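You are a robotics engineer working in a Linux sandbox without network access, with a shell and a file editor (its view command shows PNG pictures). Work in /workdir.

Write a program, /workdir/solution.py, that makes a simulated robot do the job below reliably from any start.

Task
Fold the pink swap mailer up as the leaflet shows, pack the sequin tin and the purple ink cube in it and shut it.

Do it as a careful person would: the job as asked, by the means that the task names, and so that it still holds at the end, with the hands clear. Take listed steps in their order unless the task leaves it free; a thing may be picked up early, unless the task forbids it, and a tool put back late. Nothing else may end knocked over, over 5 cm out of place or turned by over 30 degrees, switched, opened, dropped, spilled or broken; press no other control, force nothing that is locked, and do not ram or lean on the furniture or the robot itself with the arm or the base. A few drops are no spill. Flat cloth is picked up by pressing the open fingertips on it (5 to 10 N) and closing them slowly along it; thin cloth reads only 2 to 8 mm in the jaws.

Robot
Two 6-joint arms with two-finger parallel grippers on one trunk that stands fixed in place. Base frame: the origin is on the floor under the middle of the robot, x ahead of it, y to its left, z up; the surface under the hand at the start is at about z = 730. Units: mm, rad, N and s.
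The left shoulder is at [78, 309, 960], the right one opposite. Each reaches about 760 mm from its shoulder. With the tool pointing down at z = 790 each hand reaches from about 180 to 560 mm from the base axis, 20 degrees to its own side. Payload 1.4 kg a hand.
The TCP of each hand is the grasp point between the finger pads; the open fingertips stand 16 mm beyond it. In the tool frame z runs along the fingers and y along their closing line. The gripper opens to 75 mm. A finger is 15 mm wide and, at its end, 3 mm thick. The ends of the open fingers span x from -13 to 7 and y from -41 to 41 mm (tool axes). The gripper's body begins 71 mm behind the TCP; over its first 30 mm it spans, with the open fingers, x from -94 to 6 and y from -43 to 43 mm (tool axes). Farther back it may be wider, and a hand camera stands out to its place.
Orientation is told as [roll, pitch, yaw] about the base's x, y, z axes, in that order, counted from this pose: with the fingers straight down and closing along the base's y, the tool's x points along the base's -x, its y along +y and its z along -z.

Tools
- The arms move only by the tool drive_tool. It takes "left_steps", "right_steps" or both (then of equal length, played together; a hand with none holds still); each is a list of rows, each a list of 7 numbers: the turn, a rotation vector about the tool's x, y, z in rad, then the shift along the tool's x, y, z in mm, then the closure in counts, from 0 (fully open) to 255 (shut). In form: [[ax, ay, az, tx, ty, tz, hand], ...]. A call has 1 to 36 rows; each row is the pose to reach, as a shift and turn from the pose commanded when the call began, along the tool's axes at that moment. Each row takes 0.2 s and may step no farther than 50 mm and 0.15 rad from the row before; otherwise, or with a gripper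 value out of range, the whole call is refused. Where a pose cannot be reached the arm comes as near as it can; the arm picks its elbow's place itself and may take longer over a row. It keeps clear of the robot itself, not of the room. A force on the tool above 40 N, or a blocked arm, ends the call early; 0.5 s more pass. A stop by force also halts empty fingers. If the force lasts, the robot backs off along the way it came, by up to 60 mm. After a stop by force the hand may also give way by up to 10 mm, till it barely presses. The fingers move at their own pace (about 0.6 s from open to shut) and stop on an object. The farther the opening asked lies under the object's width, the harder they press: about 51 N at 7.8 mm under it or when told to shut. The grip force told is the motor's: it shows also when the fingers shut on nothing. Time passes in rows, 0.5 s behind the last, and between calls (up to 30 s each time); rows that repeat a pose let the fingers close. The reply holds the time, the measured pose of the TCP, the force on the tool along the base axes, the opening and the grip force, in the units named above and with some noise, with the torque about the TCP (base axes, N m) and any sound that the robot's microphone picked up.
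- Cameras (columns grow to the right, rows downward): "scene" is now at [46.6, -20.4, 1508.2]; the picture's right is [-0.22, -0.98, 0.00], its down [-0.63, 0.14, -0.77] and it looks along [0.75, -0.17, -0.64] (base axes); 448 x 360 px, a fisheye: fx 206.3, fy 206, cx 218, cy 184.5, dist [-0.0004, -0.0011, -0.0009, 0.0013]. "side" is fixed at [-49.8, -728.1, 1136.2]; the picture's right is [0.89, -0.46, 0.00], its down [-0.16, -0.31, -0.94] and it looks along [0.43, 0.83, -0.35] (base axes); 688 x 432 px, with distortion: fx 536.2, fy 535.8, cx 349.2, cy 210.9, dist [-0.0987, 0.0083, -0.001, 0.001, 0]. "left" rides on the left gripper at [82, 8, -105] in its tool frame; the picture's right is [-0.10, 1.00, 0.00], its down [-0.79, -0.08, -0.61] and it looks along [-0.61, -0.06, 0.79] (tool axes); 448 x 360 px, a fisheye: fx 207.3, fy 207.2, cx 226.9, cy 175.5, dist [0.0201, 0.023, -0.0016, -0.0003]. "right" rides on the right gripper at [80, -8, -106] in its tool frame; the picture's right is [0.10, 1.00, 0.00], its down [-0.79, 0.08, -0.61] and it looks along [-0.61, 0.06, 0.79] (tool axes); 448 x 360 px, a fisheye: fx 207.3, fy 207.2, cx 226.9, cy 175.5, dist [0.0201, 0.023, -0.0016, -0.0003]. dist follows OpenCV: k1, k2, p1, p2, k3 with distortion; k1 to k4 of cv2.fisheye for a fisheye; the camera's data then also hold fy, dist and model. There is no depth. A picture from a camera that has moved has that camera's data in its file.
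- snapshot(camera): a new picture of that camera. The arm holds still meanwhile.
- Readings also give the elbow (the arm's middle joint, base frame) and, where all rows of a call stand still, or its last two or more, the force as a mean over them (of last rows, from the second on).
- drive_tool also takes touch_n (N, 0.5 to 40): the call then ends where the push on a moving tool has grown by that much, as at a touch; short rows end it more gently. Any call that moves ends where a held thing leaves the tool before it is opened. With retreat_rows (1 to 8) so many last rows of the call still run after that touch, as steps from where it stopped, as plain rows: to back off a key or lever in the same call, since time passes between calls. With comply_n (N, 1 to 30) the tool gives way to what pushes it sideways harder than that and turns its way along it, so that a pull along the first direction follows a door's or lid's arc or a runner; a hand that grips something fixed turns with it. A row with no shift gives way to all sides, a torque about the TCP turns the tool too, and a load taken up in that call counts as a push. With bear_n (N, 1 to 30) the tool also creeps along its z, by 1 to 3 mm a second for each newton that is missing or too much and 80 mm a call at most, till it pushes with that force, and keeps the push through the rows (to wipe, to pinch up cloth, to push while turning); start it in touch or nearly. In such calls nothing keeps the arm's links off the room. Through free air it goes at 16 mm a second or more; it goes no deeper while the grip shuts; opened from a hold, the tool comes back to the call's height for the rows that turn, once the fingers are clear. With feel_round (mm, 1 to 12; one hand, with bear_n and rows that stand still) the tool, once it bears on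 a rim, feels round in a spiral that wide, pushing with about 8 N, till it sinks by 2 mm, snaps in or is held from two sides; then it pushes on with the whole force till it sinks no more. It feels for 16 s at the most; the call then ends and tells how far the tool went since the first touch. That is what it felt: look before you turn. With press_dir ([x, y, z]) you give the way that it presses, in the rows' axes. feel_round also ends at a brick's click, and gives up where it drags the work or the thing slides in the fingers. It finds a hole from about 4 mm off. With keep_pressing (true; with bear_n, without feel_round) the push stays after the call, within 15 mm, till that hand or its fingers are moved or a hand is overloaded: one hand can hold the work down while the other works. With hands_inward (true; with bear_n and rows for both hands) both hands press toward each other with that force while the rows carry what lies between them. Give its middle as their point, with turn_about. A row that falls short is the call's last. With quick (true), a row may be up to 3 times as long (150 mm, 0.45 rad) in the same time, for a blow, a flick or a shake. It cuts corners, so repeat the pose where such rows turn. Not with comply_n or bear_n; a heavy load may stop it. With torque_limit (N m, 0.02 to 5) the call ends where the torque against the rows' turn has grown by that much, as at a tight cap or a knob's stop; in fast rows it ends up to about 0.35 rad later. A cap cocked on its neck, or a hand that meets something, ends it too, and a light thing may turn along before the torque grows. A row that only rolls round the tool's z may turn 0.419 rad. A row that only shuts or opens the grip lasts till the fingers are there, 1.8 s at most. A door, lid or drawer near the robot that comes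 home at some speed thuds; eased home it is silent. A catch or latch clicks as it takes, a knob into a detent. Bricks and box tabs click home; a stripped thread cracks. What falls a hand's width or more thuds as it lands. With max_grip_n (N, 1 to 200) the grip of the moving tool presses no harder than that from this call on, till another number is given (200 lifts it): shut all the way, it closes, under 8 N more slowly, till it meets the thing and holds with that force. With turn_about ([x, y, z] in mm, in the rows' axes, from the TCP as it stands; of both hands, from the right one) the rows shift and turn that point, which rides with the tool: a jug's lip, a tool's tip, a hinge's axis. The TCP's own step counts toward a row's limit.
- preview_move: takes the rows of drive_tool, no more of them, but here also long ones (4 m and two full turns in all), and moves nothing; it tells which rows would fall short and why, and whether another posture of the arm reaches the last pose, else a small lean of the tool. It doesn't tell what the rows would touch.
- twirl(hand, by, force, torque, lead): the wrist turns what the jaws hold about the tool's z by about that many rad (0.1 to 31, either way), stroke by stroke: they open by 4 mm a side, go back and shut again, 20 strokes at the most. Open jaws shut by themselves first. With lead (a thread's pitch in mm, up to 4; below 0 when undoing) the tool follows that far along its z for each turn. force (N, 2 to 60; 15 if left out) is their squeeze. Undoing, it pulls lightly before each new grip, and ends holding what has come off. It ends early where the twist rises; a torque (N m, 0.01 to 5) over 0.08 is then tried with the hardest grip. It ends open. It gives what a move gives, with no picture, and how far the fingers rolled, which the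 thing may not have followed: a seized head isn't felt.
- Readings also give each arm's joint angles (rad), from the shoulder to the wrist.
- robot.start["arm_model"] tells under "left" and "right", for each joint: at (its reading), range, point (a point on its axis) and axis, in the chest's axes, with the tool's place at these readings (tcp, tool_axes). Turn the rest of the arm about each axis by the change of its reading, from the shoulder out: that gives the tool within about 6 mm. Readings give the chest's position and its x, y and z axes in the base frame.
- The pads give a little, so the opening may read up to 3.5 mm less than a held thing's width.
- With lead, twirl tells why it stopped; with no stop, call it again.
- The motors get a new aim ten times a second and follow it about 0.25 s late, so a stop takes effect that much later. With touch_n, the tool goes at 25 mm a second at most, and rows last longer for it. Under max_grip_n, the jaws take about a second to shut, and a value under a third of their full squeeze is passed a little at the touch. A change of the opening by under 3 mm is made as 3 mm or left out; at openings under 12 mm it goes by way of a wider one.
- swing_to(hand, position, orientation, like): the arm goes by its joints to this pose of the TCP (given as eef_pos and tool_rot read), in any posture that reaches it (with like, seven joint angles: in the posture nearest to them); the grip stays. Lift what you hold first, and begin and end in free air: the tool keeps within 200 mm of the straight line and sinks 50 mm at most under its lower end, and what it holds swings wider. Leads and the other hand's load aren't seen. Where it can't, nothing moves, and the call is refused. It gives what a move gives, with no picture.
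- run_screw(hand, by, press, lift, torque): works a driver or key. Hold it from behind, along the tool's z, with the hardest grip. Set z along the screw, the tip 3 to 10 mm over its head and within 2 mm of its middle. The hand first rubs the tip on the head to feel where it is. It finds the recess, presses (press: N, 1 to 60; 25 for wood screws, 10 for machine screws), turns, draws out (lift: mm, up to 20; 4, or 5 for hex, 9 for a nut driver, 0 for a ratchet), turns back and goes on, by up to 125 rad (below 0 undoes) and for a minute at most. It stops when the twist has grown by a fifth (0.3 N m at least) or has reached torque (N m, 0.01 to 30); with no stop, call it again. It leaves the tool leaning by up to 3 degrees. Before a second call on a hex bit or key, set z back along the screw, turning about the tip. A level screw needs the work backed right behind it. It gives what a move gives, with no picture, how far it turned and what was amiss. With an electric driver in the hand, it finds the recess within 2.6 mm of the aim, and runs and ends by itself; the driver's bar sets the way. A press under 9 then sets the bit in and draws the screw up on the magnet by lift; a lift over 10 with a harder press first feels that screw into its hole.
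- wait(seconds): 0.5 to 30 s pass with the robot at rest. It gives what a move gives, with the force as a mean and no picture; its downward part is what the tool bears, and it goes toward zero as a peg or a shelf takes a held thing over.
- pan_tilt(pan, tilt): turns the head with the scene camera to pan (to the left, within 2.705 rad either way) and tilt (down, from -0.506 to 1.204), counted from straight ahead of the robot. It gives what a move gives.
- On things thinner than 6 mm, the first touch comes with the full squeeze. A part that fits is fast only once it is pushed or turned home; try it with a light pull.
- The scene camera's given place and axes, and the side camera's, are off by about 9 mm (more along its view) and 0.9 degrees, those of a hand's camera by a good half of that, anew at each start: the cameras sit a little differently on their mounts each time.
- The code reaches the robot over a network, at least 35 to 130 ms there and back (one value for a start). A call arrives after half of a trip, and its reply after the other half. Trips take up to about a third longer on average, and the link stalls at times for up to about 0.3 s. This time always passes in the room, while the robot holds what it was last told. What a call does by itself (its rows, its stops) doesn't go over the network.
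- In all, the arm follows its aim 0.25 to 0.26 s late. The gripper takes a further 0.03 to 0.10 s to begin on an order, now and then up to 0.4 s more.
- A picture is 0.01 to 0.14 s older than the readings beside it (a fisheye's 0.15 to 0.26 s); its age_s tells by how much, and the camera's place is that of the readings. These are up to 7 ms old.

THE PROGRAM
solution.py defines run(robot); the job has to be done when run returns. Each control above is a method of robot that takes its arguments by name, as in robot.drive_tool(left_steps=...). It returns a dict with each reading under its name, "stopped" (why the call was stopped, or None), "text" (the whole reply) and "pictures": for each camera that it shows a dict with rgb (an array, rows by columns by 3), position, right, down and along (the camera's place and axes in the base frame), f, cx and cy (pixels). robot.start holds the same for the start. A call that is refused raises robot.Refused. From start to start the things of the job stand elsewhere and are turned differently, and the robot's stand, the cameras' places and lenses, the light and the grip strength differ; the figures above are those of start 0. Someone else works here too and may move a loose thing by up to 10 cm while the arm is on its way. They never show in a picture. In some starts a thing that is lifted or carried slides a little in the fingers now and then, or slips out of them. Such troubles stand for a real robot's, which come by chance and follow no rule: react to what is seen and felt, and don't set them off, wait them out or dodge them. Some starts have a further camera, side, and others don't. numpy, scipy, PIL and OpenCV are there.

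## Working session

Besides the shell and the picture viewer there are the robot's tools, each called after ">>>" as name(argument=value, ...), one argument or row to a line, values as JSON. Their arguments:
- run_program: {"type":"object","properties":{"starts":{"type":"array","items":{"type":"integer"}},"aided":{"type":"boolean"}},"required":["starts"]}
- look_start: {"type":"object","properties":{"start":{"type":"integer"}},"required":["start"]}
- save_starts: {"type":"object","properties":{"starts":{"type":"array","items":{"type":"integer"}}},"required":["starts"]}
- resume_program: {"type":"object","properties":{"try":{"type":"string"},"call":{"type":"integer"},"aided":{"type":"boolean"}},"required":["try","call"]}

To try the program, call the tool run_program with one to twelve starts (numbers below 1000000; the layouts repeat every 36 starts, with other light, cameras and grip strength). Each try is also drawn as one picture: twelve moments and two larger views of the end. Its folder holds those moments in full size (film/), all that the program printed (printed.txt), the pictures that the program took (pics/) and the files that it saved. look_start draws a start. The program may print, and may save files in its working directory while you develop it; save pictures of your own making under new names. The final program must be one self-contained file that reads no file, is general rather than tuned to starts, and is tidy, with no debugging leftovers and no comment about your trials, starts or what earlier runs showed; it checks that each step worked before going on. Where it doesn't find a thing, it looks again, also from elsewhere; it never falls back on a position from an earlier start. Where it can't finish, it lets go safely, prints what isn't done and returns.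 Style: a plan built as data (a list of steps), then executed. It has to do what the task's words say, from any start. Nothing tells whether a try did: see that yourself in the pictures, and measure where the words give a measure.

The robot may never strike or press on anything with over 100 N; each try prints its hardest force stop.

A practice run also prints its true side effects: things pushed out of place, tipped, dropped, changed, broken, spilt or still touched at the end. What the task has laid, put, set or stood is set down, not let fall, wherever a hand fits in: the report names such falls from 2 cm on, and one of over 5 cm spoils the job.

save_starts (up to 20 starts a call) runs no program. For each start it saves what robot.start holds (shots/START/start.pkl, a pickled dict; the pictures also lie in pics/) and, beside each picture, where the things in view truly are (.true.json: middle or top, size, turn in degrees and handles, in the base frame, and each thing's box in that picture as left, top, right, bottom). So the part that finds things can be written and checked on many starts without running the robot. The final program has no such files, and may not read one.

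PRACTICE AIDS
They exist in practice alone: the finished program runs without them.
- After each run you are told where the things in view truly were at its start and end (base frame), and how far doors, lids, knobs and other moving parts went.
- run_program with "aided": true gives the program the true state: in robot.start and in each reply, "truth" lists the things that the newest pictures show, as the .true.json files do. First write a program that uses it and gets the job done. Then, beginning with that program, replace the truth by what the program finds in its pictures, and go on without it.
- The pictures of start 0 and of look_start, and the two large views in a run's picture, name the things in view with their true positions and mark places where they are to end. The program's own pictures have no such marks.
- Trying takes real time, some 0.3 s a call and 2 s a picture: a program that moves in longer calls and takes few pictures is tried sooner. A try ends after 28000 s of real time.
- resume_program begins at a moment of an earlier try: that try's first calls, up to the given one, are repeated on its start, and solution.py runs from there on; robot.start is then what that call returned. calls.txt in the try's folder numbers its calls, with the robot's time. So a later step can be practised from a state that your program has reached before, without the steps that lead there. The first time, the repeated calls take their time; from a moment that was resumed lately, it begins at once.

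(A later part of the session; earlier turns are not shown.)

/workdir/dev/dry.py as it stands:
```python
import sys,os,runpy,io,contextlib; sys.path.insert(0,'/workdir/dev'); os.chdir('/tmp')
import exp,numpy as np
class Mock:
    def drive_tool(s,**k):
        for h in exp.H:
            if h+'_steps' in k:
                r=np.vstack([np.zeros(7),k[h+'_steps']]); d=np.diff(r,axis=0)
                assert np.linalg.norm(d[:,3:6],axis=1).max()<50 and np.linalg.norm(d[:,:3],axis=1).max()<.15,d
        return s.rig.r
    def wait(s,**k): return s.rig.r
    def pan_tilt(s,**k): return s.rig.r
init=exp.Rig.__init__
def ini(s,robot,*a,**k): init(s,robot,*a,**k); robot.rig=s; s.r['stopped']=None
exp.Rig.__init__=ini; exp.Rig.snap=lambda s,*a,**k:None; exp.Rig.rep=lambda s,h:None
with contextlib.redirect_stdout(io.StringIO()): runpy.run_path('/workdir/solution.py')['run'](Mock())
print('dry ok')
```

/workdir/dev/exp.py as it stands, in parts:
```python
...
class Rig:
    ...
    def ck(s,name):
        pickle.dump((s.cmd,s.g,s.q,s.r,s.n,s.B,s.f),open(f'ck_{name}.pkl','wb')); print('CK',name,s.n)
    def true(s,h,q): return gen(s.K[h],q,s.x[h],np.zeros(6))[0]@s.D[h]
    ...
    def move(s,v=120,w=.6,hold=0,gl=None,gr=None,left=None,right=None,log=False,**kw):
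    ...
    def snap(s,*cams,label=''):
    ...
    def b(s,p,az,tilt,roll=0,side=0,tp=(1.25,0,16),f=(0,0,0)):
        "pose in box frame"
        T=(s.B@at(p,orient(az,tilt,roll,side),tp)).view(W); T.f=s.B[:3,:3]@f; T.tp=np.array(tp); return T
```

View /workdir/dev/sheet.jpg

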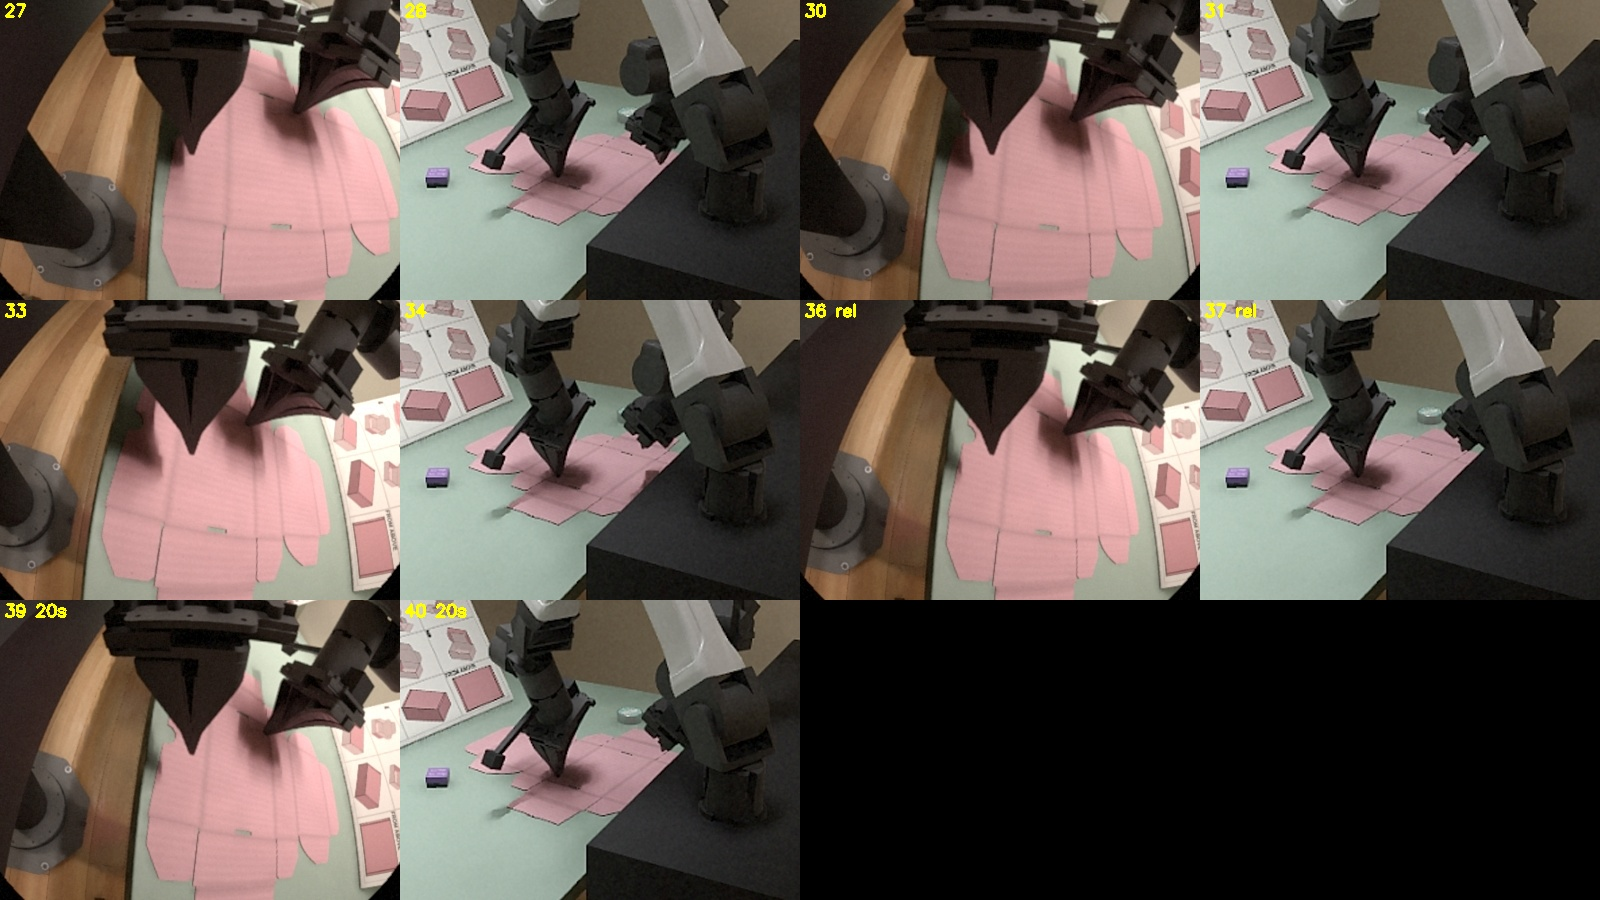

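View /workdir/start0/pics/000_side.png

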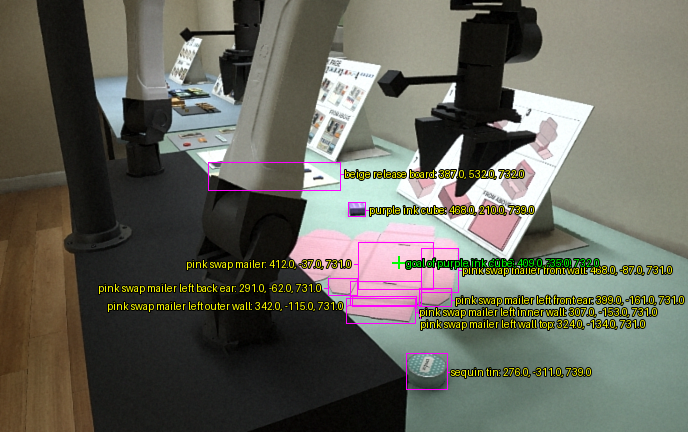

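```bash
cd /workdir && cat runs/013_start8/printed.txt; cat runs/013_start8/calls.txt | cut -c1-200 | tail -30; ls runs/013_start8; python3 -c "
import json;d=json.load(open('shots/8/pics/000_scene.true.json'));
for t in d['things']: print(t)" | cut -c1-400
```

```text
CK front 24
  r aim [  30.  -101.3   -0.2] dev [-0.4  6.4  0.3] [1.3 0.1 0. ] F [ 2.7 -1.2  1.1] gap 0.0
  r aim [ 30.  -94.8  23.7] dev [ 0.3 11.4 -1.2] [ 2.   0.1 -0.2] F [-1.1 -0.2 -0.7] gap 0.0
28  ([346.0, 34.0, 731.0], -96.0, 0) 
  r aim [ 30.  -77.1  40.9] dev [ 2.5  2.3 -5.9] [-0.2 -0.2 -0.2] F [ 0.7  0.2 -0.7] gap 0.0
31  ([346.0, 34.0, 731.0], -96.0, 0) 
  r aim [ 30.  -52.9  47. ] dev [ 0.7 -3.4 -5.9] [-1.6  0.1 -0. ] F [-1.3  0.2 -0.3] gap 0.0
34  ([346.0, 34.0, 731.0], -96.0, 0) 
37 rel ([346.0, 34.0, 731.0], -96.0, 0) 
40 20s ([346.0, 34.0, 731.0], -96.0, 0) 
11 13.9 s drive_tool
12 13.9 s snapshot
13 14.0 s snapshot
14 15.7 s drive_tool
15 15.8 s snapshot
16 15.9 s snapshot
17 16.8 s drive_tool
18 20.2 s drive_tool
19 20.3 s snapshot
20 23.0 s drive_tool
21 24.6 s drive_tool
22 26.6 s drive_tool
23 30.0 s drive_tool
24 31.0 s drive_tool
25 33.2 s drive_tool
26 35.8 s drive_tool
27 35.8 s snapshot
28 35.8 s snapshot
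29 38.5 s drive_tool
30 38.5 s snapshot
31 38.7 s snapshot
32 41.1 s drive_tool
33 41.1 s snapshot
34 41.2 s snapshot
35 42.4 s drive_tool
36 42.4 s snapshot
37 42.5 s snapshot
38 63.0 s wait
39 63.1 s snapshot
40 63.1 s snapshot
calls.txt
ck_front.pkl
film
film.png
pics
printed.txt
solution.py
{'name': 'pink swap mailer', 'centre': [347.0, 42.0, 731.0], 'size': [161.0, 102.0, 2.0], 'yaw': -96.0, 'tilt': 0, 'foot_top_z': [730.0, 732.0], 'box': [197, 264, 246, 297]}
{'name': 'sequin tin', 'centre': [397.0, -184.0, 739.0], 'size': [48.0, 48.0, 18.0], 'yaw': -117.0, 'tilt': 0, 'foot_top_z': [730.0, 748.0], 'box': [274, 267, 288, 280]}
{'name': 'pink swap mailer inside', 'top': [351.0, 42.0, 732.0], 'size': [122.0, 76.0], 'yaw': -96.0}
{'name': 'purple ink cube', 'centre': [545.0, 195.0, 739.0], 'size': [33.0, 33.0, 19.0], 'yaw': 31.0, 'tilt': 0, 'foot_top_z': [730.0, 749.0], 'box': [190, 228, 199, 238]}
{'name': 'pink swap mailer right inner wall', 'centre': [331.0, -114.0, 731.0], 'handles': [[329.0, -130.0, 731.0]], 'moves': 'turns', 'axis': [-0.99, 0.1, 0.0], 'pivot': [333.0, -91.0, 731.0], 'now': -0.0, 'shut_open': [90.0, 0.0], 'box': [254, 276, 270, 301]}
{'name': 'pink swap mailer right wall top', 'centre': [334.0, -88.0, 731.0], 'moves': 'turns', 'axis': [-0.99, 0.1, 0.0], 'pivot': [334.0, -86.0, 731.0], 'now': -0.0, 'shut_open': [90.0, 0.0]}
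{'name': 'pink swap mailer right outer wall', 'centre': [336.0, -62.0, 731.0], 'moves': 'turns', 'axis': [-0.99, 0.1, 0.0], 'pivot': [339.0, -38.0, 731.0], 'now': -0.0, 'shut_open': [90.0, 0.0], 'box': [240, 273, 258, 300]}
{'name': 'pink swap mailer left inner wall', 'centre': [363.0, 198.0, 731.0], 'handles': [[364.0, 214.0, 731.0]], 'moves': 'turns', 'axis': [0.99, -0.1, 0.0], 'pivot': [360.0, 175.0, 731.0], 'now': -0.0, 'shut_open': [90.0, 0.0], 'box': [174, 259, 194, 283]}
{'name': 'pink swap mailer left wall top', 'centre': [360.0, 173.0, 731.0], 'moves': 'turns', 'axis': [0.99, -0.1, 0.0], 'pivot': [360.0, 170.0, 731.0], 'now': -0.0, 'shut_open': [90.0, 0.0]}
{'name': 'pink swap mailer right front ear', 'centre': [264.0, -50.0, 731.0], 'handles': [[266.0, -68.0, 731.0]], 'moves': 'turns', 'axis': [-0.99, 0.1, 0.0], 'pivot': [264.0, -28.0, 731.0], 'now': -0.0, 'shut_open': [90.0, 0.0], 'box': [236, 297, 252, 309]}
{'name': 'pink swap mailer left outer wall', 'centre': [357.0, 147.0, 731.0], 'moves': 'turns', 'axis': [0.99, -0.1, 0.0], 'pivot': [355.0, 123.0, 731.0], 'now': -0.0, 'shut_open': [90.0, 0.0], 'box': [185, 261, 206, 287]}
{'name': 'pink swap mailer left front ear', 'centre': [284.0, 149.0, 731.0], 'handles': [[290.0, 166.0, 731.0]], 'moves': 'turns', 'axis': [0.99, -0.1, 0.0], 'pivot': [280.0, 128.0, 731.0], 'now': -0.0, 'shut_open': [90.0, 0.0], 'box': [184, 284, 198, 298]}
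{'name': 'pink swap mailer right back ear', 'centre': [410.0, -65.0, 731.0], 'handles': [[404.0, -82.0, 731.0]], 'moves': 'turns', 'axis': [-0.99, 0.1, 0.0], 'pivot': [414.0, -44.0, 731.0], 'now': 0.0, 'shut_open': [90.0, 0.0], 'box': [245, 264, 258, 275]}
{'name': 'pink swap mailer left back ear', 'centre': [430.0, 134.0, 731.0], 'handles': [[428.0, 152.0, 731.0]], 'moves': 'turns', 'axis': [0.99, -0.1, 0.0], 'pivot': [430.0, 112.0, 731.0], 'now': 0.0, 'shut_open': [90.0, 0.0], 'box': [196, 254, 209, 265]}
{'name': 'pink swap mailer front wall', 'centre': [273.0, 50.0, 731.0], 'moves': 'turns', 'axis': [0.1, 0.99, 0.0], 'pivot': [296.0, 47.0, 731.0], 'now': 0.0, 'shut_open': [90.0, 0.0], 'box': [194, 287, 239, 308]}
{'name': 'pink swap mailer right lid wing', 'centre': [488.0, -63.0, 731.0], 'handles': [[497.0, -78.0, 731.0]], 'moves': 'turns', 'axis': [-0.99, 0.1, 0.0], 'pivot': [487.0, -45.0, 731.0], 'now': 0.0, 'shut_open': [90.0, 0.0], 'box': [246, 243, 258, 262]}
```

```bash
cd /workdir && cat > solution.py <<'E'
import sys; sys.path.insert(0,'/workdir/dev')
from exp import *
def run(robot):
    R=Rig(robot,8,('013_start8','front'))
    R.snap('right')
    tp=(1.25,-2.3,16)
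    P=lambda y,z,f=(0,0,0),t=4:R.b([30,y,z],90,t,90,tp=tp,f=f)
    def A(a,r,N=0,t=4,T=0):
        c,s=np.cos(np.radians(a)),np.sin(np.radians(a)); return P(-51-r*c,r*s+.3,(0,N*c+T*s,-N*s+T*c),t)
    R.move(right=[P(-104,8),P(-104,0),P(-104,0,(0,0,-2.5)),P(-99,0,(0,3,-2.5)),P(-99,0,(0,4,-1.5))],v=30,log=True)
    R.move(right=[A(a,48,4,4+a/3) for a in (0,10,20,30)],v=15,log=True)
    R.snap('right','side')
    R.move(right=[A(a,48,3,4+a/3) for a in (40,50,60)],v=15,log=True)
    R.snap('right','side')
    R.move(right=[A(a,45,2,4+a/3) for a in (70,80,90)],v=15,log=True)
    R.snap('right','side')
    R.move(right=[P(-110,50,t=30)])
    R.snap('right',label='rel')
    robot.wait(seconds=20);R.n+=1
    R.snap('right',label='20s')
E
python3 dev/dry.py
```

```text
dry ok
```

>>> resume_program(
  try="013_start8",
  call=24,
  aided=true,
)

```text
start 8: the program ran to its end; ended at 64 s after 15 calls; force stops 0; side effects: swap box is still touched; picture: runs/014_start8/film.png
truly, at the start (base frame, mm): pink swap mailer middle [347.0, 42.0, 731.0], turned -96.0 degrees; sequin tin middle [397.0, -184.0, 739.0], turned -117.0 degrees; pink swap mailer inside top [351.0, 42.0, 732.0], turned -96.0 degrees; purple ink cube middle [545.0, 195.0, 739.0], turned 31.0 degrees; pink swap mailer right inner wall middle [331.0, -114.0, 731.0], turned to -0.0 degrees (shut 90.0, open 0.0); pink swap mailer right wall top middle [334.0, -88.0, 731.0], turned to -0.0 degrees (shut 90.0, open 0.0); pink swap mailer right outer wall middle [336.0, -62.0, 731.0], turned to -0.0 degrees (shut 90.0, open 0.0); pink swap mailer left inner wall middle [363.0, 198.0, 731.0], turned to -0.0 degrees (shut 90.0, open 0.0); pink swap mailer left wall top middle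 [360.0, 173.0, 731.0], turned to -0.0 degrees (shut 90.0, open 0.0); pink swap mailer right front ear middle [264.0, -50.0, 731.0], turned to -0.0 degrees (shut 90.0, open 0.0); pink swap mailer left outer wall middle [357.0, 147.0, 731.0], turned to -0.0 degrees (shut 90.0, open 0.0); pink swap mailer left front ear middle [284.0, 149.0, 731.0], turned to -0.0 degrees (shut 90.0, open 0.0); pink swap mailer right back ear middle [410.0, -65.0, 731.0], turned to 0.0 degrees (shut 90.0, open 0.0); pink swap mailer left back ear middle [430.0, 134.0, 731.0], turned to 0.0 degrees (shut 90.0, open 0.0); pink swap mailer front wall middle [273.0, 50.0, 731.0], turned to 0.0 degrees (shut 90.0, open 0.0); pink swap mailer right lid wing middle [488.0, -63.0, 731.0], turned to 0.0 degrees (shut 90.0, open 0.0)
truly, at the end (base frame, mm): pink swap mailer middle [351.0, 31.0, 731.0], turned -92.0 degrees; sequin tin middle [397.0, -184.0, 739.0], turned -117.0 degrees; pink swap mailer inside top [355.0, 31.0, 732.0], turned -92.0 degrees; purple ink cube middle [545.0, 195.0, 739.0], turned 31.0 degrees; pink swap mailer left back ear middle [428.0, 128.0, 731.0], turned to 0.0 degrees (shut 90.0, open 0.0); pink swap mailer left outer wall middle [355.0, 136.0, 731.0], turned to 0.0 degrees (shut 90.0, open 0.0); pink swap mailer front wall middle [277.0, 34.0, 731.0], turned to -0.0 degrees (shut 90.0, open 0.0); pink swap mailer left wall top middle [356.0, 162.0, 731.0], turned to 0.0 degrees (shut 90.0, open 0.0); pink swap mailer back wall middle [426.0, 28.0, 731.0], turned to 0.0 degrees (shut 90.0, open 0.0); pink swap mailer right front ear middle [274.0, -66.0, 731.0], turned to 0.0 degrees (shut 90.0, open 0.0); pink swap mailer left inner wall middle [357.0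, 188.0, 731.0], turned to 0.0 degrees (shut 90.0, open 0.0); pink swap mailer left lid wing middle [505.0, 115.0, 731.0], turned to 0.0 degrees (shut 90.0, open 0.0); pink swap mailer left front ear middle [282.0, 134.0, 731.0], turned to 0.0 degrees (shut 90.0, open 0.0); pink swap mailer lid middle [500.0, 25.0, 731.0], turned to -0.0 degrees (shut 90.0, open 0.0); pink swap mailer right outer wall middle [347.0, -74.0, 731.0], turned to -0.0 degrees (shut 90.0, open 0.0); pink swap mailer right wall top middle [346.0, -100.0, 731.0], turned to 0.0 degrees (shut 90.0, open 0.0)
truly, parts that move: pink swap mailer right inner wall turns from 90 (shut) to 0 (open) degrees: -0 at the start, -0 to -0 on the way, -0 at the end; pink swap mailer right wall top turns from 90 (shut) to 0 (open) degrees: -0 at the start, -0 to -0 on the way, 0 at the end; pink swap mailer right outer wall turns from 90 (shut) to 0 (open) degrees: -0 at the start, -0 to -0 on the way, -0 at the end; pink swap mailer left inner wall turns from 90 (shut) to 0 (open) degrees: -0 at the start, -0 to -0 on the way, 0 at the end; pink swap mailer left wall top turns from 90 (shut) to 0 (open) degrees: -0 at the start, -0 to -0 on the way, 0 at the end; pink swap mailer right front ear turns from 90 (shut) to 0 (open) degrees: -0 at the start, -0 to -0 on the way, 0 at the end; pink swap mailer left outer wall turns from 90 (shut) to 0 (open) degrees: -0 at the start, -0 to -0 on the way, 0 at the end; pink swap mailer left front ear turns from 90 (shut) to 0 (open) degrees: -0 at the start, -0 to -0 on the way, 0 at the end
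25  ([345.0, 35.0, 731.0], -96.0, 0) 
  r aim [  30.  -101.3   -0.2] dev [-0.4 11.   0.7] [ 2.   0.3 -0.2] F [ 1.2 -2.1  0.1] gap 0.0
  r aim [ 30.  -94.8  23.7] dev [-0.2 14.1 -1.4] [ 2.5  0.2 -0.4] F [-0.1  0.6 -0.7] gap 0.0
29  ([351.0, 31.0, 731.0], -92.0, 0) 
  r aim [ 30.  -77.1  40.9] dev [ 2.2  2.3 -5.3] [-0.3 -0.1 -0.3] F [-1.   0.6 -0.1] gap 0.0
32  ([351.0, 31.0, 731.0], -92.0, 0) 
  r aim [ 30.  -52.9  44. ] dev [ 1.1 -3.8 -5.9] [-1.8  0.2 -0.4] F [-0.3 -0.9 -0.5] gap 0.0
35  ([351.0, 31.0, 731.0], -92.0, 0) 
37 rel ([351.0, 31.0, 731.0], -92.0, 0) 
39 20s ([351.0, 31.0, 731.0], -92.0, 0)
```

View /workdir/dev/sheet.jpg

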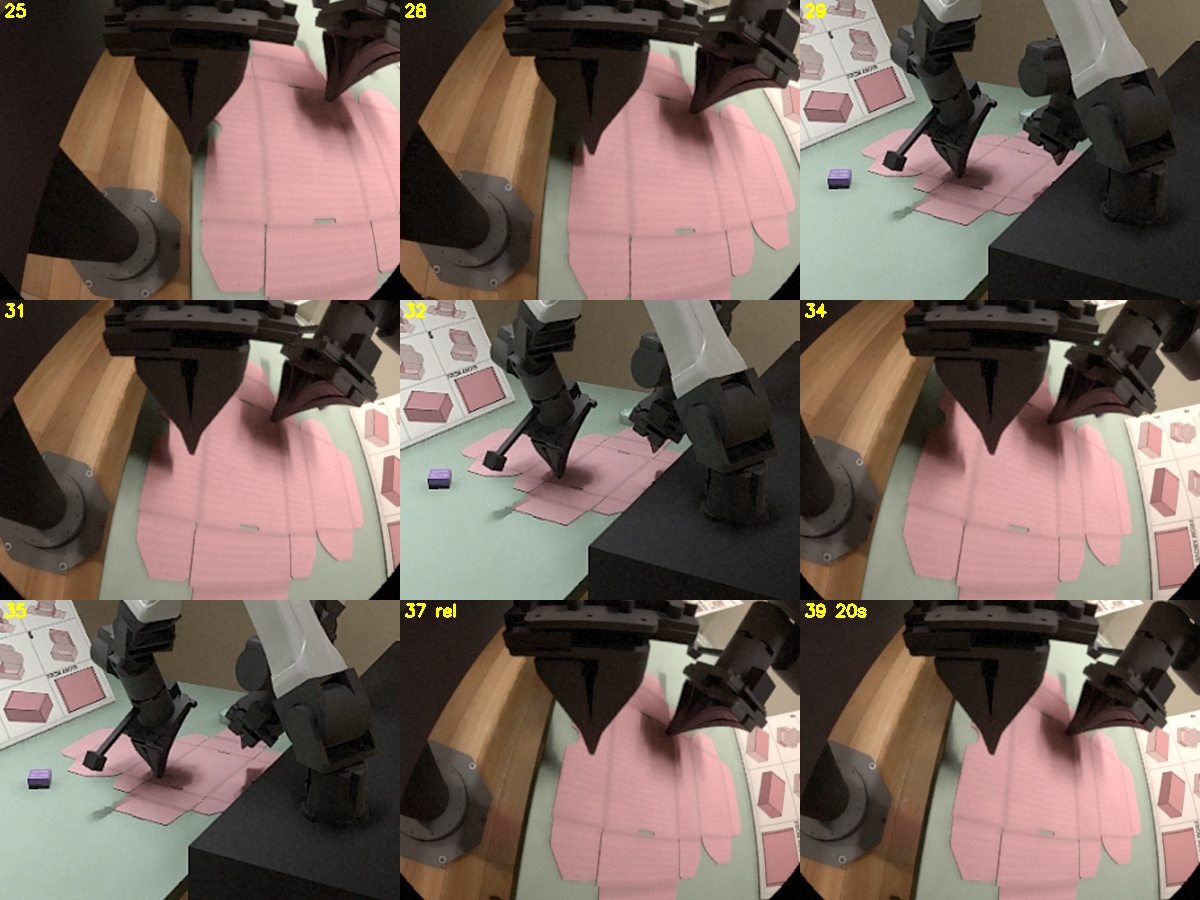

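```bash
cd /workdir && cat > solution.py <<'E'
import sys; sys.path.insert(0,'/workdir/dev')
from exp import *
def run(robot):
    R=Rig(robot,8,('013_start8','front'))
    R.move(left=[R.b([-60,42,20],0,30),R.b([30,44,20],0,30)])
    R.move(left=[R.b([30,44,3],0,30),R.b([30,44,3],0,30,f=(0,0,-12))],v=50,log=True)
    R.snap('right')
    R.ck('front')
    tp=(1.25,-2.3,16)
    P=lambda y,z,f=(0,0,0),t=4:R.b([30,y,z],90,t,90,tp=tp,f=f)
    def A(a,r,N=0,t=4,T=0):
        c,s=np.cos(np.radians(a)),np.sin(np.radians(a)); return P(-51-r*c,r*s+.3,(0,N*c+T*s,-N*s+T*c),t)
    R.move(right=[P(-104,8),P(-104,0),P(-104,0,(0,0,-2.5)),P(-99,0,(0,3,-2.5)),P(-99,0,(0,4,-1.5))],v=30,log=True)
    R.move(right=[A(a,48,4,4+a/3) for a in (0,10,20,30)],v=15,log=True)
    R.snap('right','side')
    R.move(right=[A(a,48,3,4+a/3) for a in (40,50,60)],v=15,log=True)
    R.snap('right','side')
    R.move(right=[A(a,45,2,4+a/3) for a in (70,80,90)],v=15,log=True)
    R.snap('right','side')
    R.move(right=[P(-110,50,t=30)])
    R.snap('right',label='rel')
    robot.wait(seconds=20);R.n+=1
    R.snap('right',label='20s')
E
python3 dev/dry.py
```

```text
dry ok
```

>>> resume_program(
  try="013_start8",
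  call=24,
  aided=true,
)

```text
start 8: the program ran to its end; ended at 67 s after 17 calls; force stops 0; side effects: swap box is still touched; picture: runs/015_start8/film.png
truly, at the start (base frame, mm): pink swap mailer middle [347.0, 42.0, 731.0], turned -96.0 degrees; sequin tin middle [397.0, -184.0, 739.0], turned -117.0 degrees; pink swap mailer inside top [351.0, 42.0, 732.0], turned -96.0 degrees; purple ink cube middle [545.0, 195.0, 739.0], turned 31.0 degrees; pink swap mailer right inner wall middle [331.0, -114.0, 731.0], turned to -0.0 degrees (shut 90.0, open 0.0); pink swap mailer right wall top middle [334.0, -88.0, 731.0], turned to -0.0 degrees (shut 90.0, open 0.0); pink swap mailer right outer wall middle [336.0, -62.0, 731.0], turned to -0.0 degrees (shut 90.0, open 0.0); pink swap mailer left inner wall middle [363.0, 198.0, 731.0], turned to -0.0 degrees (shut 90.0, open 0.0); pink swap mailer left wall top middle [360.0, 173.0, 731.0], turned to -0.0 degrees (shut 90.0, open 0.0); pink swap mailer right front ear middle [264.0, -50.0, 731.0], turned to -0.0 degrees (shut 90.0, open 0.0); pink swap mailer left outer wall middle [357.0, 147.0, 731.0], turned to -0.0 degrees (shut 90.0, open 0.0); pink swap mailer left front ear middle [284.0, 149.0, 731.0], turned to -0.0 degrees (shut 90.0, open 0.0); pink swap mailer right back ear middle [410.0, -65.0, 731.0], turned to 0.0 degrees (shut 90.0, open 0.0); pink swap mailer left back ear middle [430.0, 134.0, 731.0], turned to 0.0 degrees (shut 90.0, open 0.0); pink swap mailer front wall middle [273.0, 50.0, 731.0], turned to 0.0 degrees (shut 90.0, open 0.0); pink swap mailer right lid wing middle [488.0, -63.0, 731.0], turned to 0.0 degrees (shut 90.0, open 0.0)
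truly, at the end (base frame, mm): pink swap mailer middle [345.0, 35.0, 731.0], turned -96.0 degrees; sequin tin middle [397.0, -184.0, 739.0], turned -117.0 degrees; pink swap mailer inside top [349.0, 34.0, 732.0], turned -96.0 degrees; purple ink cube middle [545.0, 195.0, 739.0], turned 31.0 degrees; pink swap mailer back wall middle [420.0, 26.0, 731.0], turned to 0.0 degrees (shut 90.0, open 0.0); pink swap mailer front wall middle [271.0, 43.0, 731.0], turned to 0.5 degrees (shut 90.0, open 0.0); pink swap mailer right back ear middle [407.0, -73.0, 731.0], turned to 0.0 degrees (shut 90.0, open 0.0); pink swap mailer right front ear middle [261.0, -57.0, 731.0], turned to 0.0 degrees (shut 90.0, open 0.0); pink swap mailer right outer wall middle [334.0, -70.0, 731.0], turned to 0.0 degrees (shut 90.0, open 0.0); pink swap mailer lid middle [493.0, 18.0, 731.0], turned to -0.0 degrees (shut 90.0, open 0.0); pink swap mailer right wall top middle [331.0, -96.0, 731.0], turned to -0.0 degrees (shut 90.0, open 0.0); pink swap mailer left back ear middle [429.0, 126.0, 731.0], turned to 0.0 degrees (shut 90.0, open 0.0); pink swap mailer right lid wing middle [485.0, -71.0, 731.0], turned to 0.0 degrees (shut 90.0, open 0.0); pink swap mailer left outer wall middle [357.0, 139.0, 731.0], turned to 0.0 degrees (shut 90.0, open 0.0); pink swap mailer right inner wall middle [328.0, -121.0, 731.0], turned to -0.0 degrees (shut 90.0, open 0.0); pink swap mailer left front ear middle [283.0, 142.0, 731.0], turned to 0.0 degrees (shut 90.0, open 0.0)
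truly, parts that move: pink swap mailer right inner wall turns from 90 (shut) to 0 (open) degrees: -0 at the start, -0 to -0 on the way, -0 at the end; pink swap mailer right wall top turns from 90 (shut) to 0 (open) degrees: -0 at the start, -0 to -0 on the way, -0 at the end; pink swap mailer right outer wall turns from 90 (shut) to 0 (open) degrees: -0 at the start, -0 to -0 on the way, 0 at the end; pink swap mailer left inner wall turns from 90 (shut) to 0 (open) degrees: -0 at the start, -0 to -0 on the way, 0 at the end; pink swap mailer left wall top turns from 90 (shut) to 0 (open) degrees: -0 at the start, -0 to -0 on the way, 0 at the end; pink swap mailer right front ear turns from 90 (shut) to 0 (open) degrees: -0 at the start, -0 to -0 on the way, 0 at the end; pink swap mailer left outer wall turns from 90 (shut) to 0 (open) degrees: -0 at the start, -0 to -0 on the way, 0 at the end; pink swap mailer left front ear turns from 90 (shut) to 0 (open) degrees: -0 at the start, -0 to -0 on the way, 0 at the end
  l aim [30. 44.  3.] dev [-3.2 -0.5  0.2] [0.1 1.  0.4] F [-0.2 -1.1 13.3] gap 0.0
27  ([345.0, 35.0, 731.0], -96.0, 0) 
CK front 27
  r aim [  30.  -101.3   -0.2] dev [-0.5  4.3  0.7] [ 0.9  0.5 -0.1] F [ 1.3 -4.5 -0.3] gap 0.0
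  r aim [ 30.  -94.8  23.7] dev [-0.4 14.7 -2.7] [ 2.6  0.2 -0.2] F [0.1 0.7 0.2] gap 0.0
31  ([345.0, 35.0, 731.0], -96.0, 0) 
  r aim [ 30.  -77.1  40.9] dev [ 2.5  3.  -5.6] [-0.4 -0.3 -0.4] F [-0.3  1.1 -0.2] gap 0.0
34  ([345.0, 35.0, 731.0], -96.0, 0) 
  r aim [ 30.  -52.9  44. ] dev [ 0.6 -3.  -5.1] [-1.6  0.3 -0.3] F [-1.  -0.1 -0.6] gap 0.0
37  ([345.0, 35.0, 731.0], -96.0, 0) 
39 rel ([345.0, 35.0, 731.0], -96.0, 0) 
41 20s ([345.0, 35.0, 731.0], -96.0, 0)
```

View /workdir/dev/sheet.jpg

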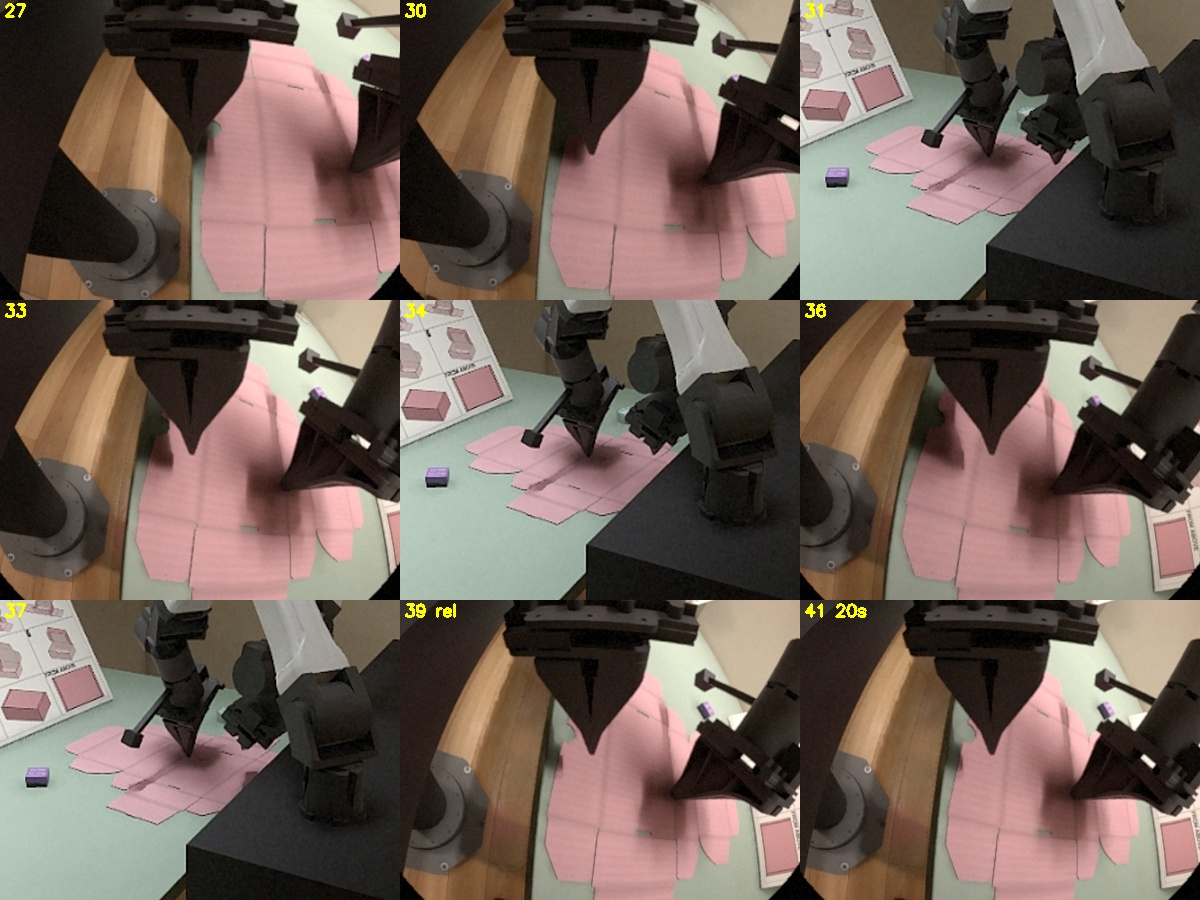

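```bash
cd /workdir && cat > solution.py <<'E'
import sys; sys.path.insert(0,'/workdir/dev')
from exp import *
def run(robot):
    R=Rig(robot,8,('015_start8','front'))
    tp=(1.25,-2.3,16)
    P=lambda y,z,f=(0,0,0),t=4:R.b([30,y,z],90,t,90,tp=tp,f=f)
    def A(a,r,N=0,t=4,T=0):
        c,s=np.cos(np.radians(a)),np.sin(np.radians(a)); return P(-51-r*c,r*s+.3,(0,N*c+T*s,-N*s+T*c),t)
    for N,t in ((4,4),(7,4),(7,0),(7,10)):
        R.move(right=[P(-104,12,t=t)])
        R.move(right=[P(-104,0,t=t),P(-104,0,(0,0,-3),t),P(-99,0,(0,3,-3),t),P(-99,0,(0,N,-3),t)],v=30,log=True)
        R.move(right=[A(a,48,N,t) for a in (0,8)],v=15,log=True)
        R.snap('right')
        R.move(right=[A(a,48,N,t) for a in (16,)],v=15,log=True)
        R.snap('right')
        R.move(right=[A(a,48,N,t+4) for a in (24,)],v=15,log=True)
        R.snap('right')
        R.move(right=[P(-112,22,t=t)])
E
python3 dev/dry.py
```

```text
dry ok
```

>>> resume_program(
  try="015_start8",
  call=27,
  aided=true,
)

```text
start 8: the program ran to its end; ended at 69 s after 36 calls; force stops 0; side effects: swap box is still touched; picture: runs/016_start8/film.png
truly, at the start (base frame, mm): pink swap mailer middle [347.0, 42.0, 731.0], turned -96.0 degrees; sequin tin middle [397.0, -184.0, 739.0], turned -117.0 degrees; pink swap mailer inside top [351.0, 42.0, 732.0], turned -96.0 degrees; purple ink cube middle [545.0, 195.0, 739.0], turned 31.0 degrees; pink swap mailer right inner wall middle [331.0, -114.0, 731.0], turned to -0.0 degrees (shut 90.0, open 0.0); pink swap mailer right wall top middle [334.0, -88.0, 731.0], turned to -0.0 degrees (shut 90.0, open 0.0); pink swap mailer right outer wall middle [336.0, -62.0, 731.0], turned to -0.0 degrees (shut 90.0, open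 0.0); pink swap mailer left inner wall middle [363.0, 198.0, 731.0], turned to -0.0 degrees (shut 90.0, open 0.0); pink swap mailer left wall top middle [360.0, 173.0, 731.0], turned to -0.0 degrees (shut 90.0, open 0.0); pink swap mailer right front ear middle [264.0, -50.0, 731.0], turned to -0.0 degrees (shut 90.0, open 0.0); pink swap mailer left outer wall middle [357.0, 147.0, 731.0], turned to -0.0 degrees (shut 90.0, open 0.0); pink swap mailer left front ear middle [284.0, 149.0, 731.0], turned to -0.0 degrees (shut 90.0, open 0.0); pink swap mailer right back ear middle [410.0, -65.0, 731.0], turned to 0.0 degrees (shut 90.0, open 0.0); pink swap mailer left back ear middle [430.0, 134.0, 731.0], turned to 0.0 degrees (shut 90.0, open 0.0); pink swap mailer front wall middle [273.0, 50.0, 731.0], turned to 0.0 degrees (shut 90.0, open 0.0); pink swap mailer right lid wing middle [488.0, -63.0, 731.0], turned to 0.0 degrees (shut 90.0, open 0.0)
truly, at the end (base frame, mm): pink swap mailer middle [369.0, 32.0, 731.0], turned -94.0 degrees; sequin tin middle [397.0, -184.0, 739.0], turned -117.0 degrees; pink swap mailer inside top [373.0, 32.0, 732.0], turned -94.0 degrees; purple ink cube middle [545.0, 195.0, 739.0], turned 31.0 degrees; pink swap mailer back wall middle [444.0, 27.0, 731.0], turned to 0.0 degrees (shut 90.0, open 0.0); pink swap mailer front wall middle [295.0, 38.0, 731.0], turned to -0.0 degrees (shut 90.0, open 0.0); pink swap mailer right front ear middle [288.0, -62.0, 731.0], turned to 0.0 degrees (shut 90.0, open 0.0); pink swap mailer right outer wall middle [361.0, -72.0, 731.0], turned to 0.0 degrees (shut 90.0, open 0.0); pink swap mailer right back ear middle [435.0, -73.0, 731.0], turned to 0.1 degrees (shut 90.0, open 0.0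); pink swap mailer right wall top middle [359.0, -99.0, 731.0], turned to -0.0 degrees (shut 90.0, open 0.0); pink swap mailer lid middle [518.0, 21.0, 731.0], turned to -0.0 degrees (shut 90.0, open 0.0); pink swap mailer left outer wall middle [377.0, 137.0, 731.0], turned to 0.1 degrees (shut 90.0, open 0.0); pink swap mailer left back ear middle [450.0, 127.0, 731.0], turned to 0.1 degrees (shut 90.0, open 0.0); pink swap mailer right inner wall middle [357.0, -124.0, 731.0], turned to -0.0 degrees (shut 90.0, open 0.0); pink swap mailer right lid wing middle [513.0, -69.0, 731.0], turned to 0.0 degrees (shut 90.0, open 0.0); pink swap mailer left front ear middle [304.0, 138.0, 731.0], turned to 0.0 degrees (shut 90.0, open 0.0)
truly, parts that move: pink swap mailer right inner wall turns from 90 (shut) to 0 (open) degrees: -0 at the start, -0 to -0 on the way, -0 at the end; pink swap mailer right wall top turns from 90 (shut) to 0 (open) degrees: -0 at the start, -0 to -0 on the way, -0 at the end; pink swap mailer right outer wall turns from 90 (shut) to 0 (open) degrees: -0 at the start, -0 to -0 on the way, 0 at the end; pink swap mailer left inner wall turns from 90 (shut) to 0 (open) degrees: -0 at the start, -0 to -0 on the way, 0 at the end; pink swap mailer left wall top turns from 90 (shut) to 0 (open) degrees: -0 at the start, -0 to -0 on the way, 0 at the end; pink swap mailer right front ear turns from 90 (shut) to 0 (open) degrees: -0 at the start, -0 to -0 on the way, 0 at the end; pink swap mailer left outer wall turns from 90 (shut) to 0 (open) degrees: -0 at the start, -0 to 0.1 on the way, 0.1 at the end; pink swap mailer left front ear turns from 90 (shut) to 0 (open) degrees: -0 at the start, -0 to -0 on the way, 0 at the end
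  r aim [  30.  -101.3   -0.2] dev [-1.6  3.7  0.2] [ 1.   0.2 -0.3] F [ 1.4 -4.6  2.2] gap 0.0
  r aim [  30.  -100.8    6.8] dev [ 0.  14.9 -1.2] [ 2.8  0.2 -0.5] F [-0.3 -0.  -0.1] gap 0.0
31  ([345.0, 35.0, 731.0], -96.0, 0) 
  r aim [ 30.  -99.4  13.4] dev [-2.5 16.9 -2.3] [ 3.4  0.5 -0.2] F [-0.5 -0.1  0.1] gap 0.0
33  ([345.0, 35.0, 731.0], -96.0, 0) 
  r aim [ 30.  -97.1  19.5] dev [-2.5 18.1 -1.9] [ 3.3  0.1 -0. ] F [-0.3 -0.3 -1. ] gap 0.0
35  ([345.0, 35.0, 731.0], -96.0, 0) 
  r aim [  30.  -101.3   -0.2] dev [-0.4 10.8 -0.1] [ 2.1  0.1 -0.1] F [-1.4 -5.2  1.8] gap 0.0
  r aim [  30.  -100.8    6.8] dev [-2.1 30.4  1.8] [ 6.3  0.5 -0.1] F [ 1.3 -0.2 -0.2] gap 0.0
40  ([355.0, 34.0, 731.0], -95.0, 0) 
  r aim [ 30.  -99.4  13.4] dev [-4.5 32.6  0.4] [ 6.9  1.1 -0.2] F [0.6 0.1 0.1] gap 0.0
42  ([355.0, 34.0, 731.0], -95.0, 0) 
  r aim [ 30.  -97.1  19.5] dev [-3.3 30.7 -0.3] [ 5.8  0.8 -0.4] F [-2.   1.6 -0.4] gap 0.0
44  ([355.0, 34.0, 731.0], -95.0, 0) 
  r aim [  30.  -101.3   -0. ] dev [-1.5  8.5  0.6] [ 1.8  0.3 -0.2] F [-1.8 -5.2  3. ] gap 0.0
  r aim [  30.  -100.8    7. ] dev [-1.4 11.9 -4.2] [ 2.7 -0.1 -0. ] F [ 1.4 -3.2 -0.8] gap 0.0
49  ([363.0, 33.0, 731.0], -95.0, 0) FW=2
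  r aim [ 30.  -99.4  13.5] dev [-7.1 34.4 -1.5] [ 6.9  1.4 -0.1] F [-1.2  0.2 -0.1] gap 0.0
51  ([363.0, 33.0, 731.0], -95.0, 0) FW=1
  r aim [ 30.  -97.1  19.7] dev [-4.4 32.5 -1.6] [ 6.4  0.9 -0.1] F [-0.5  1.6 -0.3] gap 0.0
53  ([363.0, 33.0, 731.0], -95.0, 0) FW=1
  r aim [  30.  -101.3   -0.4] dev [-2.1  7.8  1.2] [ 1.6  0.4 -0.2] F [-1.8 -3.7  0.2] gap 0.0
  r aim [  30.  -100.8    6.6] dev [-3.5 30.2  3.9] [ 6.3  0.7 -0.6] F [ 1.5 -0.6  0.5] gap 0.0
58  ([369.0, 32.0, 731.0], -94.0, 0) 
  r aim [ 30.  -99.4  13.1] dev [-5.4 32.4  3.6] [ 6.8  1.2 -0.7] F [-2.6  0.9 -0.9] gap 0.0
60  ([369.0, 32.0, 731.0], -94.0, 0) 
  r aim [ 30.  -97.1  19.3] dev [-4.  27.9  1.5] [ 5.1  0.8 -0.5] F [-0.3  0.7 -0.6] gap 0.0
62  ([369.0, 32.0, 731.0], -94.0, 0)
```

```bash
cd /workdir && cat > solution.py <<'E'
import sys; sys.path.insert(0,'/workdir/dev')
from exp import *
def run(robot):
    R=Rig(robot,8,('015_start8','front'))
    tp=(1.25,18.4,16)
    P=lambda y,z,f=(0,0,0),t=4:R.b([30,y,z],90,t,90,tp=tp,f=f)
    def A(a,r,N=0,t=4,T=0):
        c,s=np.cos(np.radians(a)),np.sin(np.radians(a)); return P(-51-r*c,r*s+.3,(0,N*c+T*s,-N*s+T*c),t)
    R.move(left=[R.b([30,44,3],0,30,f=(0,0,-20))],v=50)
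    for N,t in ((2.5,6),(4,6),(6,6),(4,14)):
        R.move(right=[P(-104,12,t=t)],gr=128,hold=2)
        R.move(right=[P(-104,0,t=t),P(-104,0,(0,0,-3),t),P(-99,0,(0,3,-3),t),P(-99,0,(0,N,-3),t)],v=30,log=True)
        R.move(right=[A(a,48,N,t) for a in (0,8)],v=15,log=True)
        R.snap('right')
        R.move(right=[A(a,48,N,t) for a in (16,)],v=15,log=True)
        R.snap('right')
        R.move(right=[A(a,48,N,t+4) for a in (24,)],v=15,log=True)
        R.snap('right')
        R.move(right=[P(-112,22,t=t)])
E
python3 dev/dry.py
```

```text
dry ok
```

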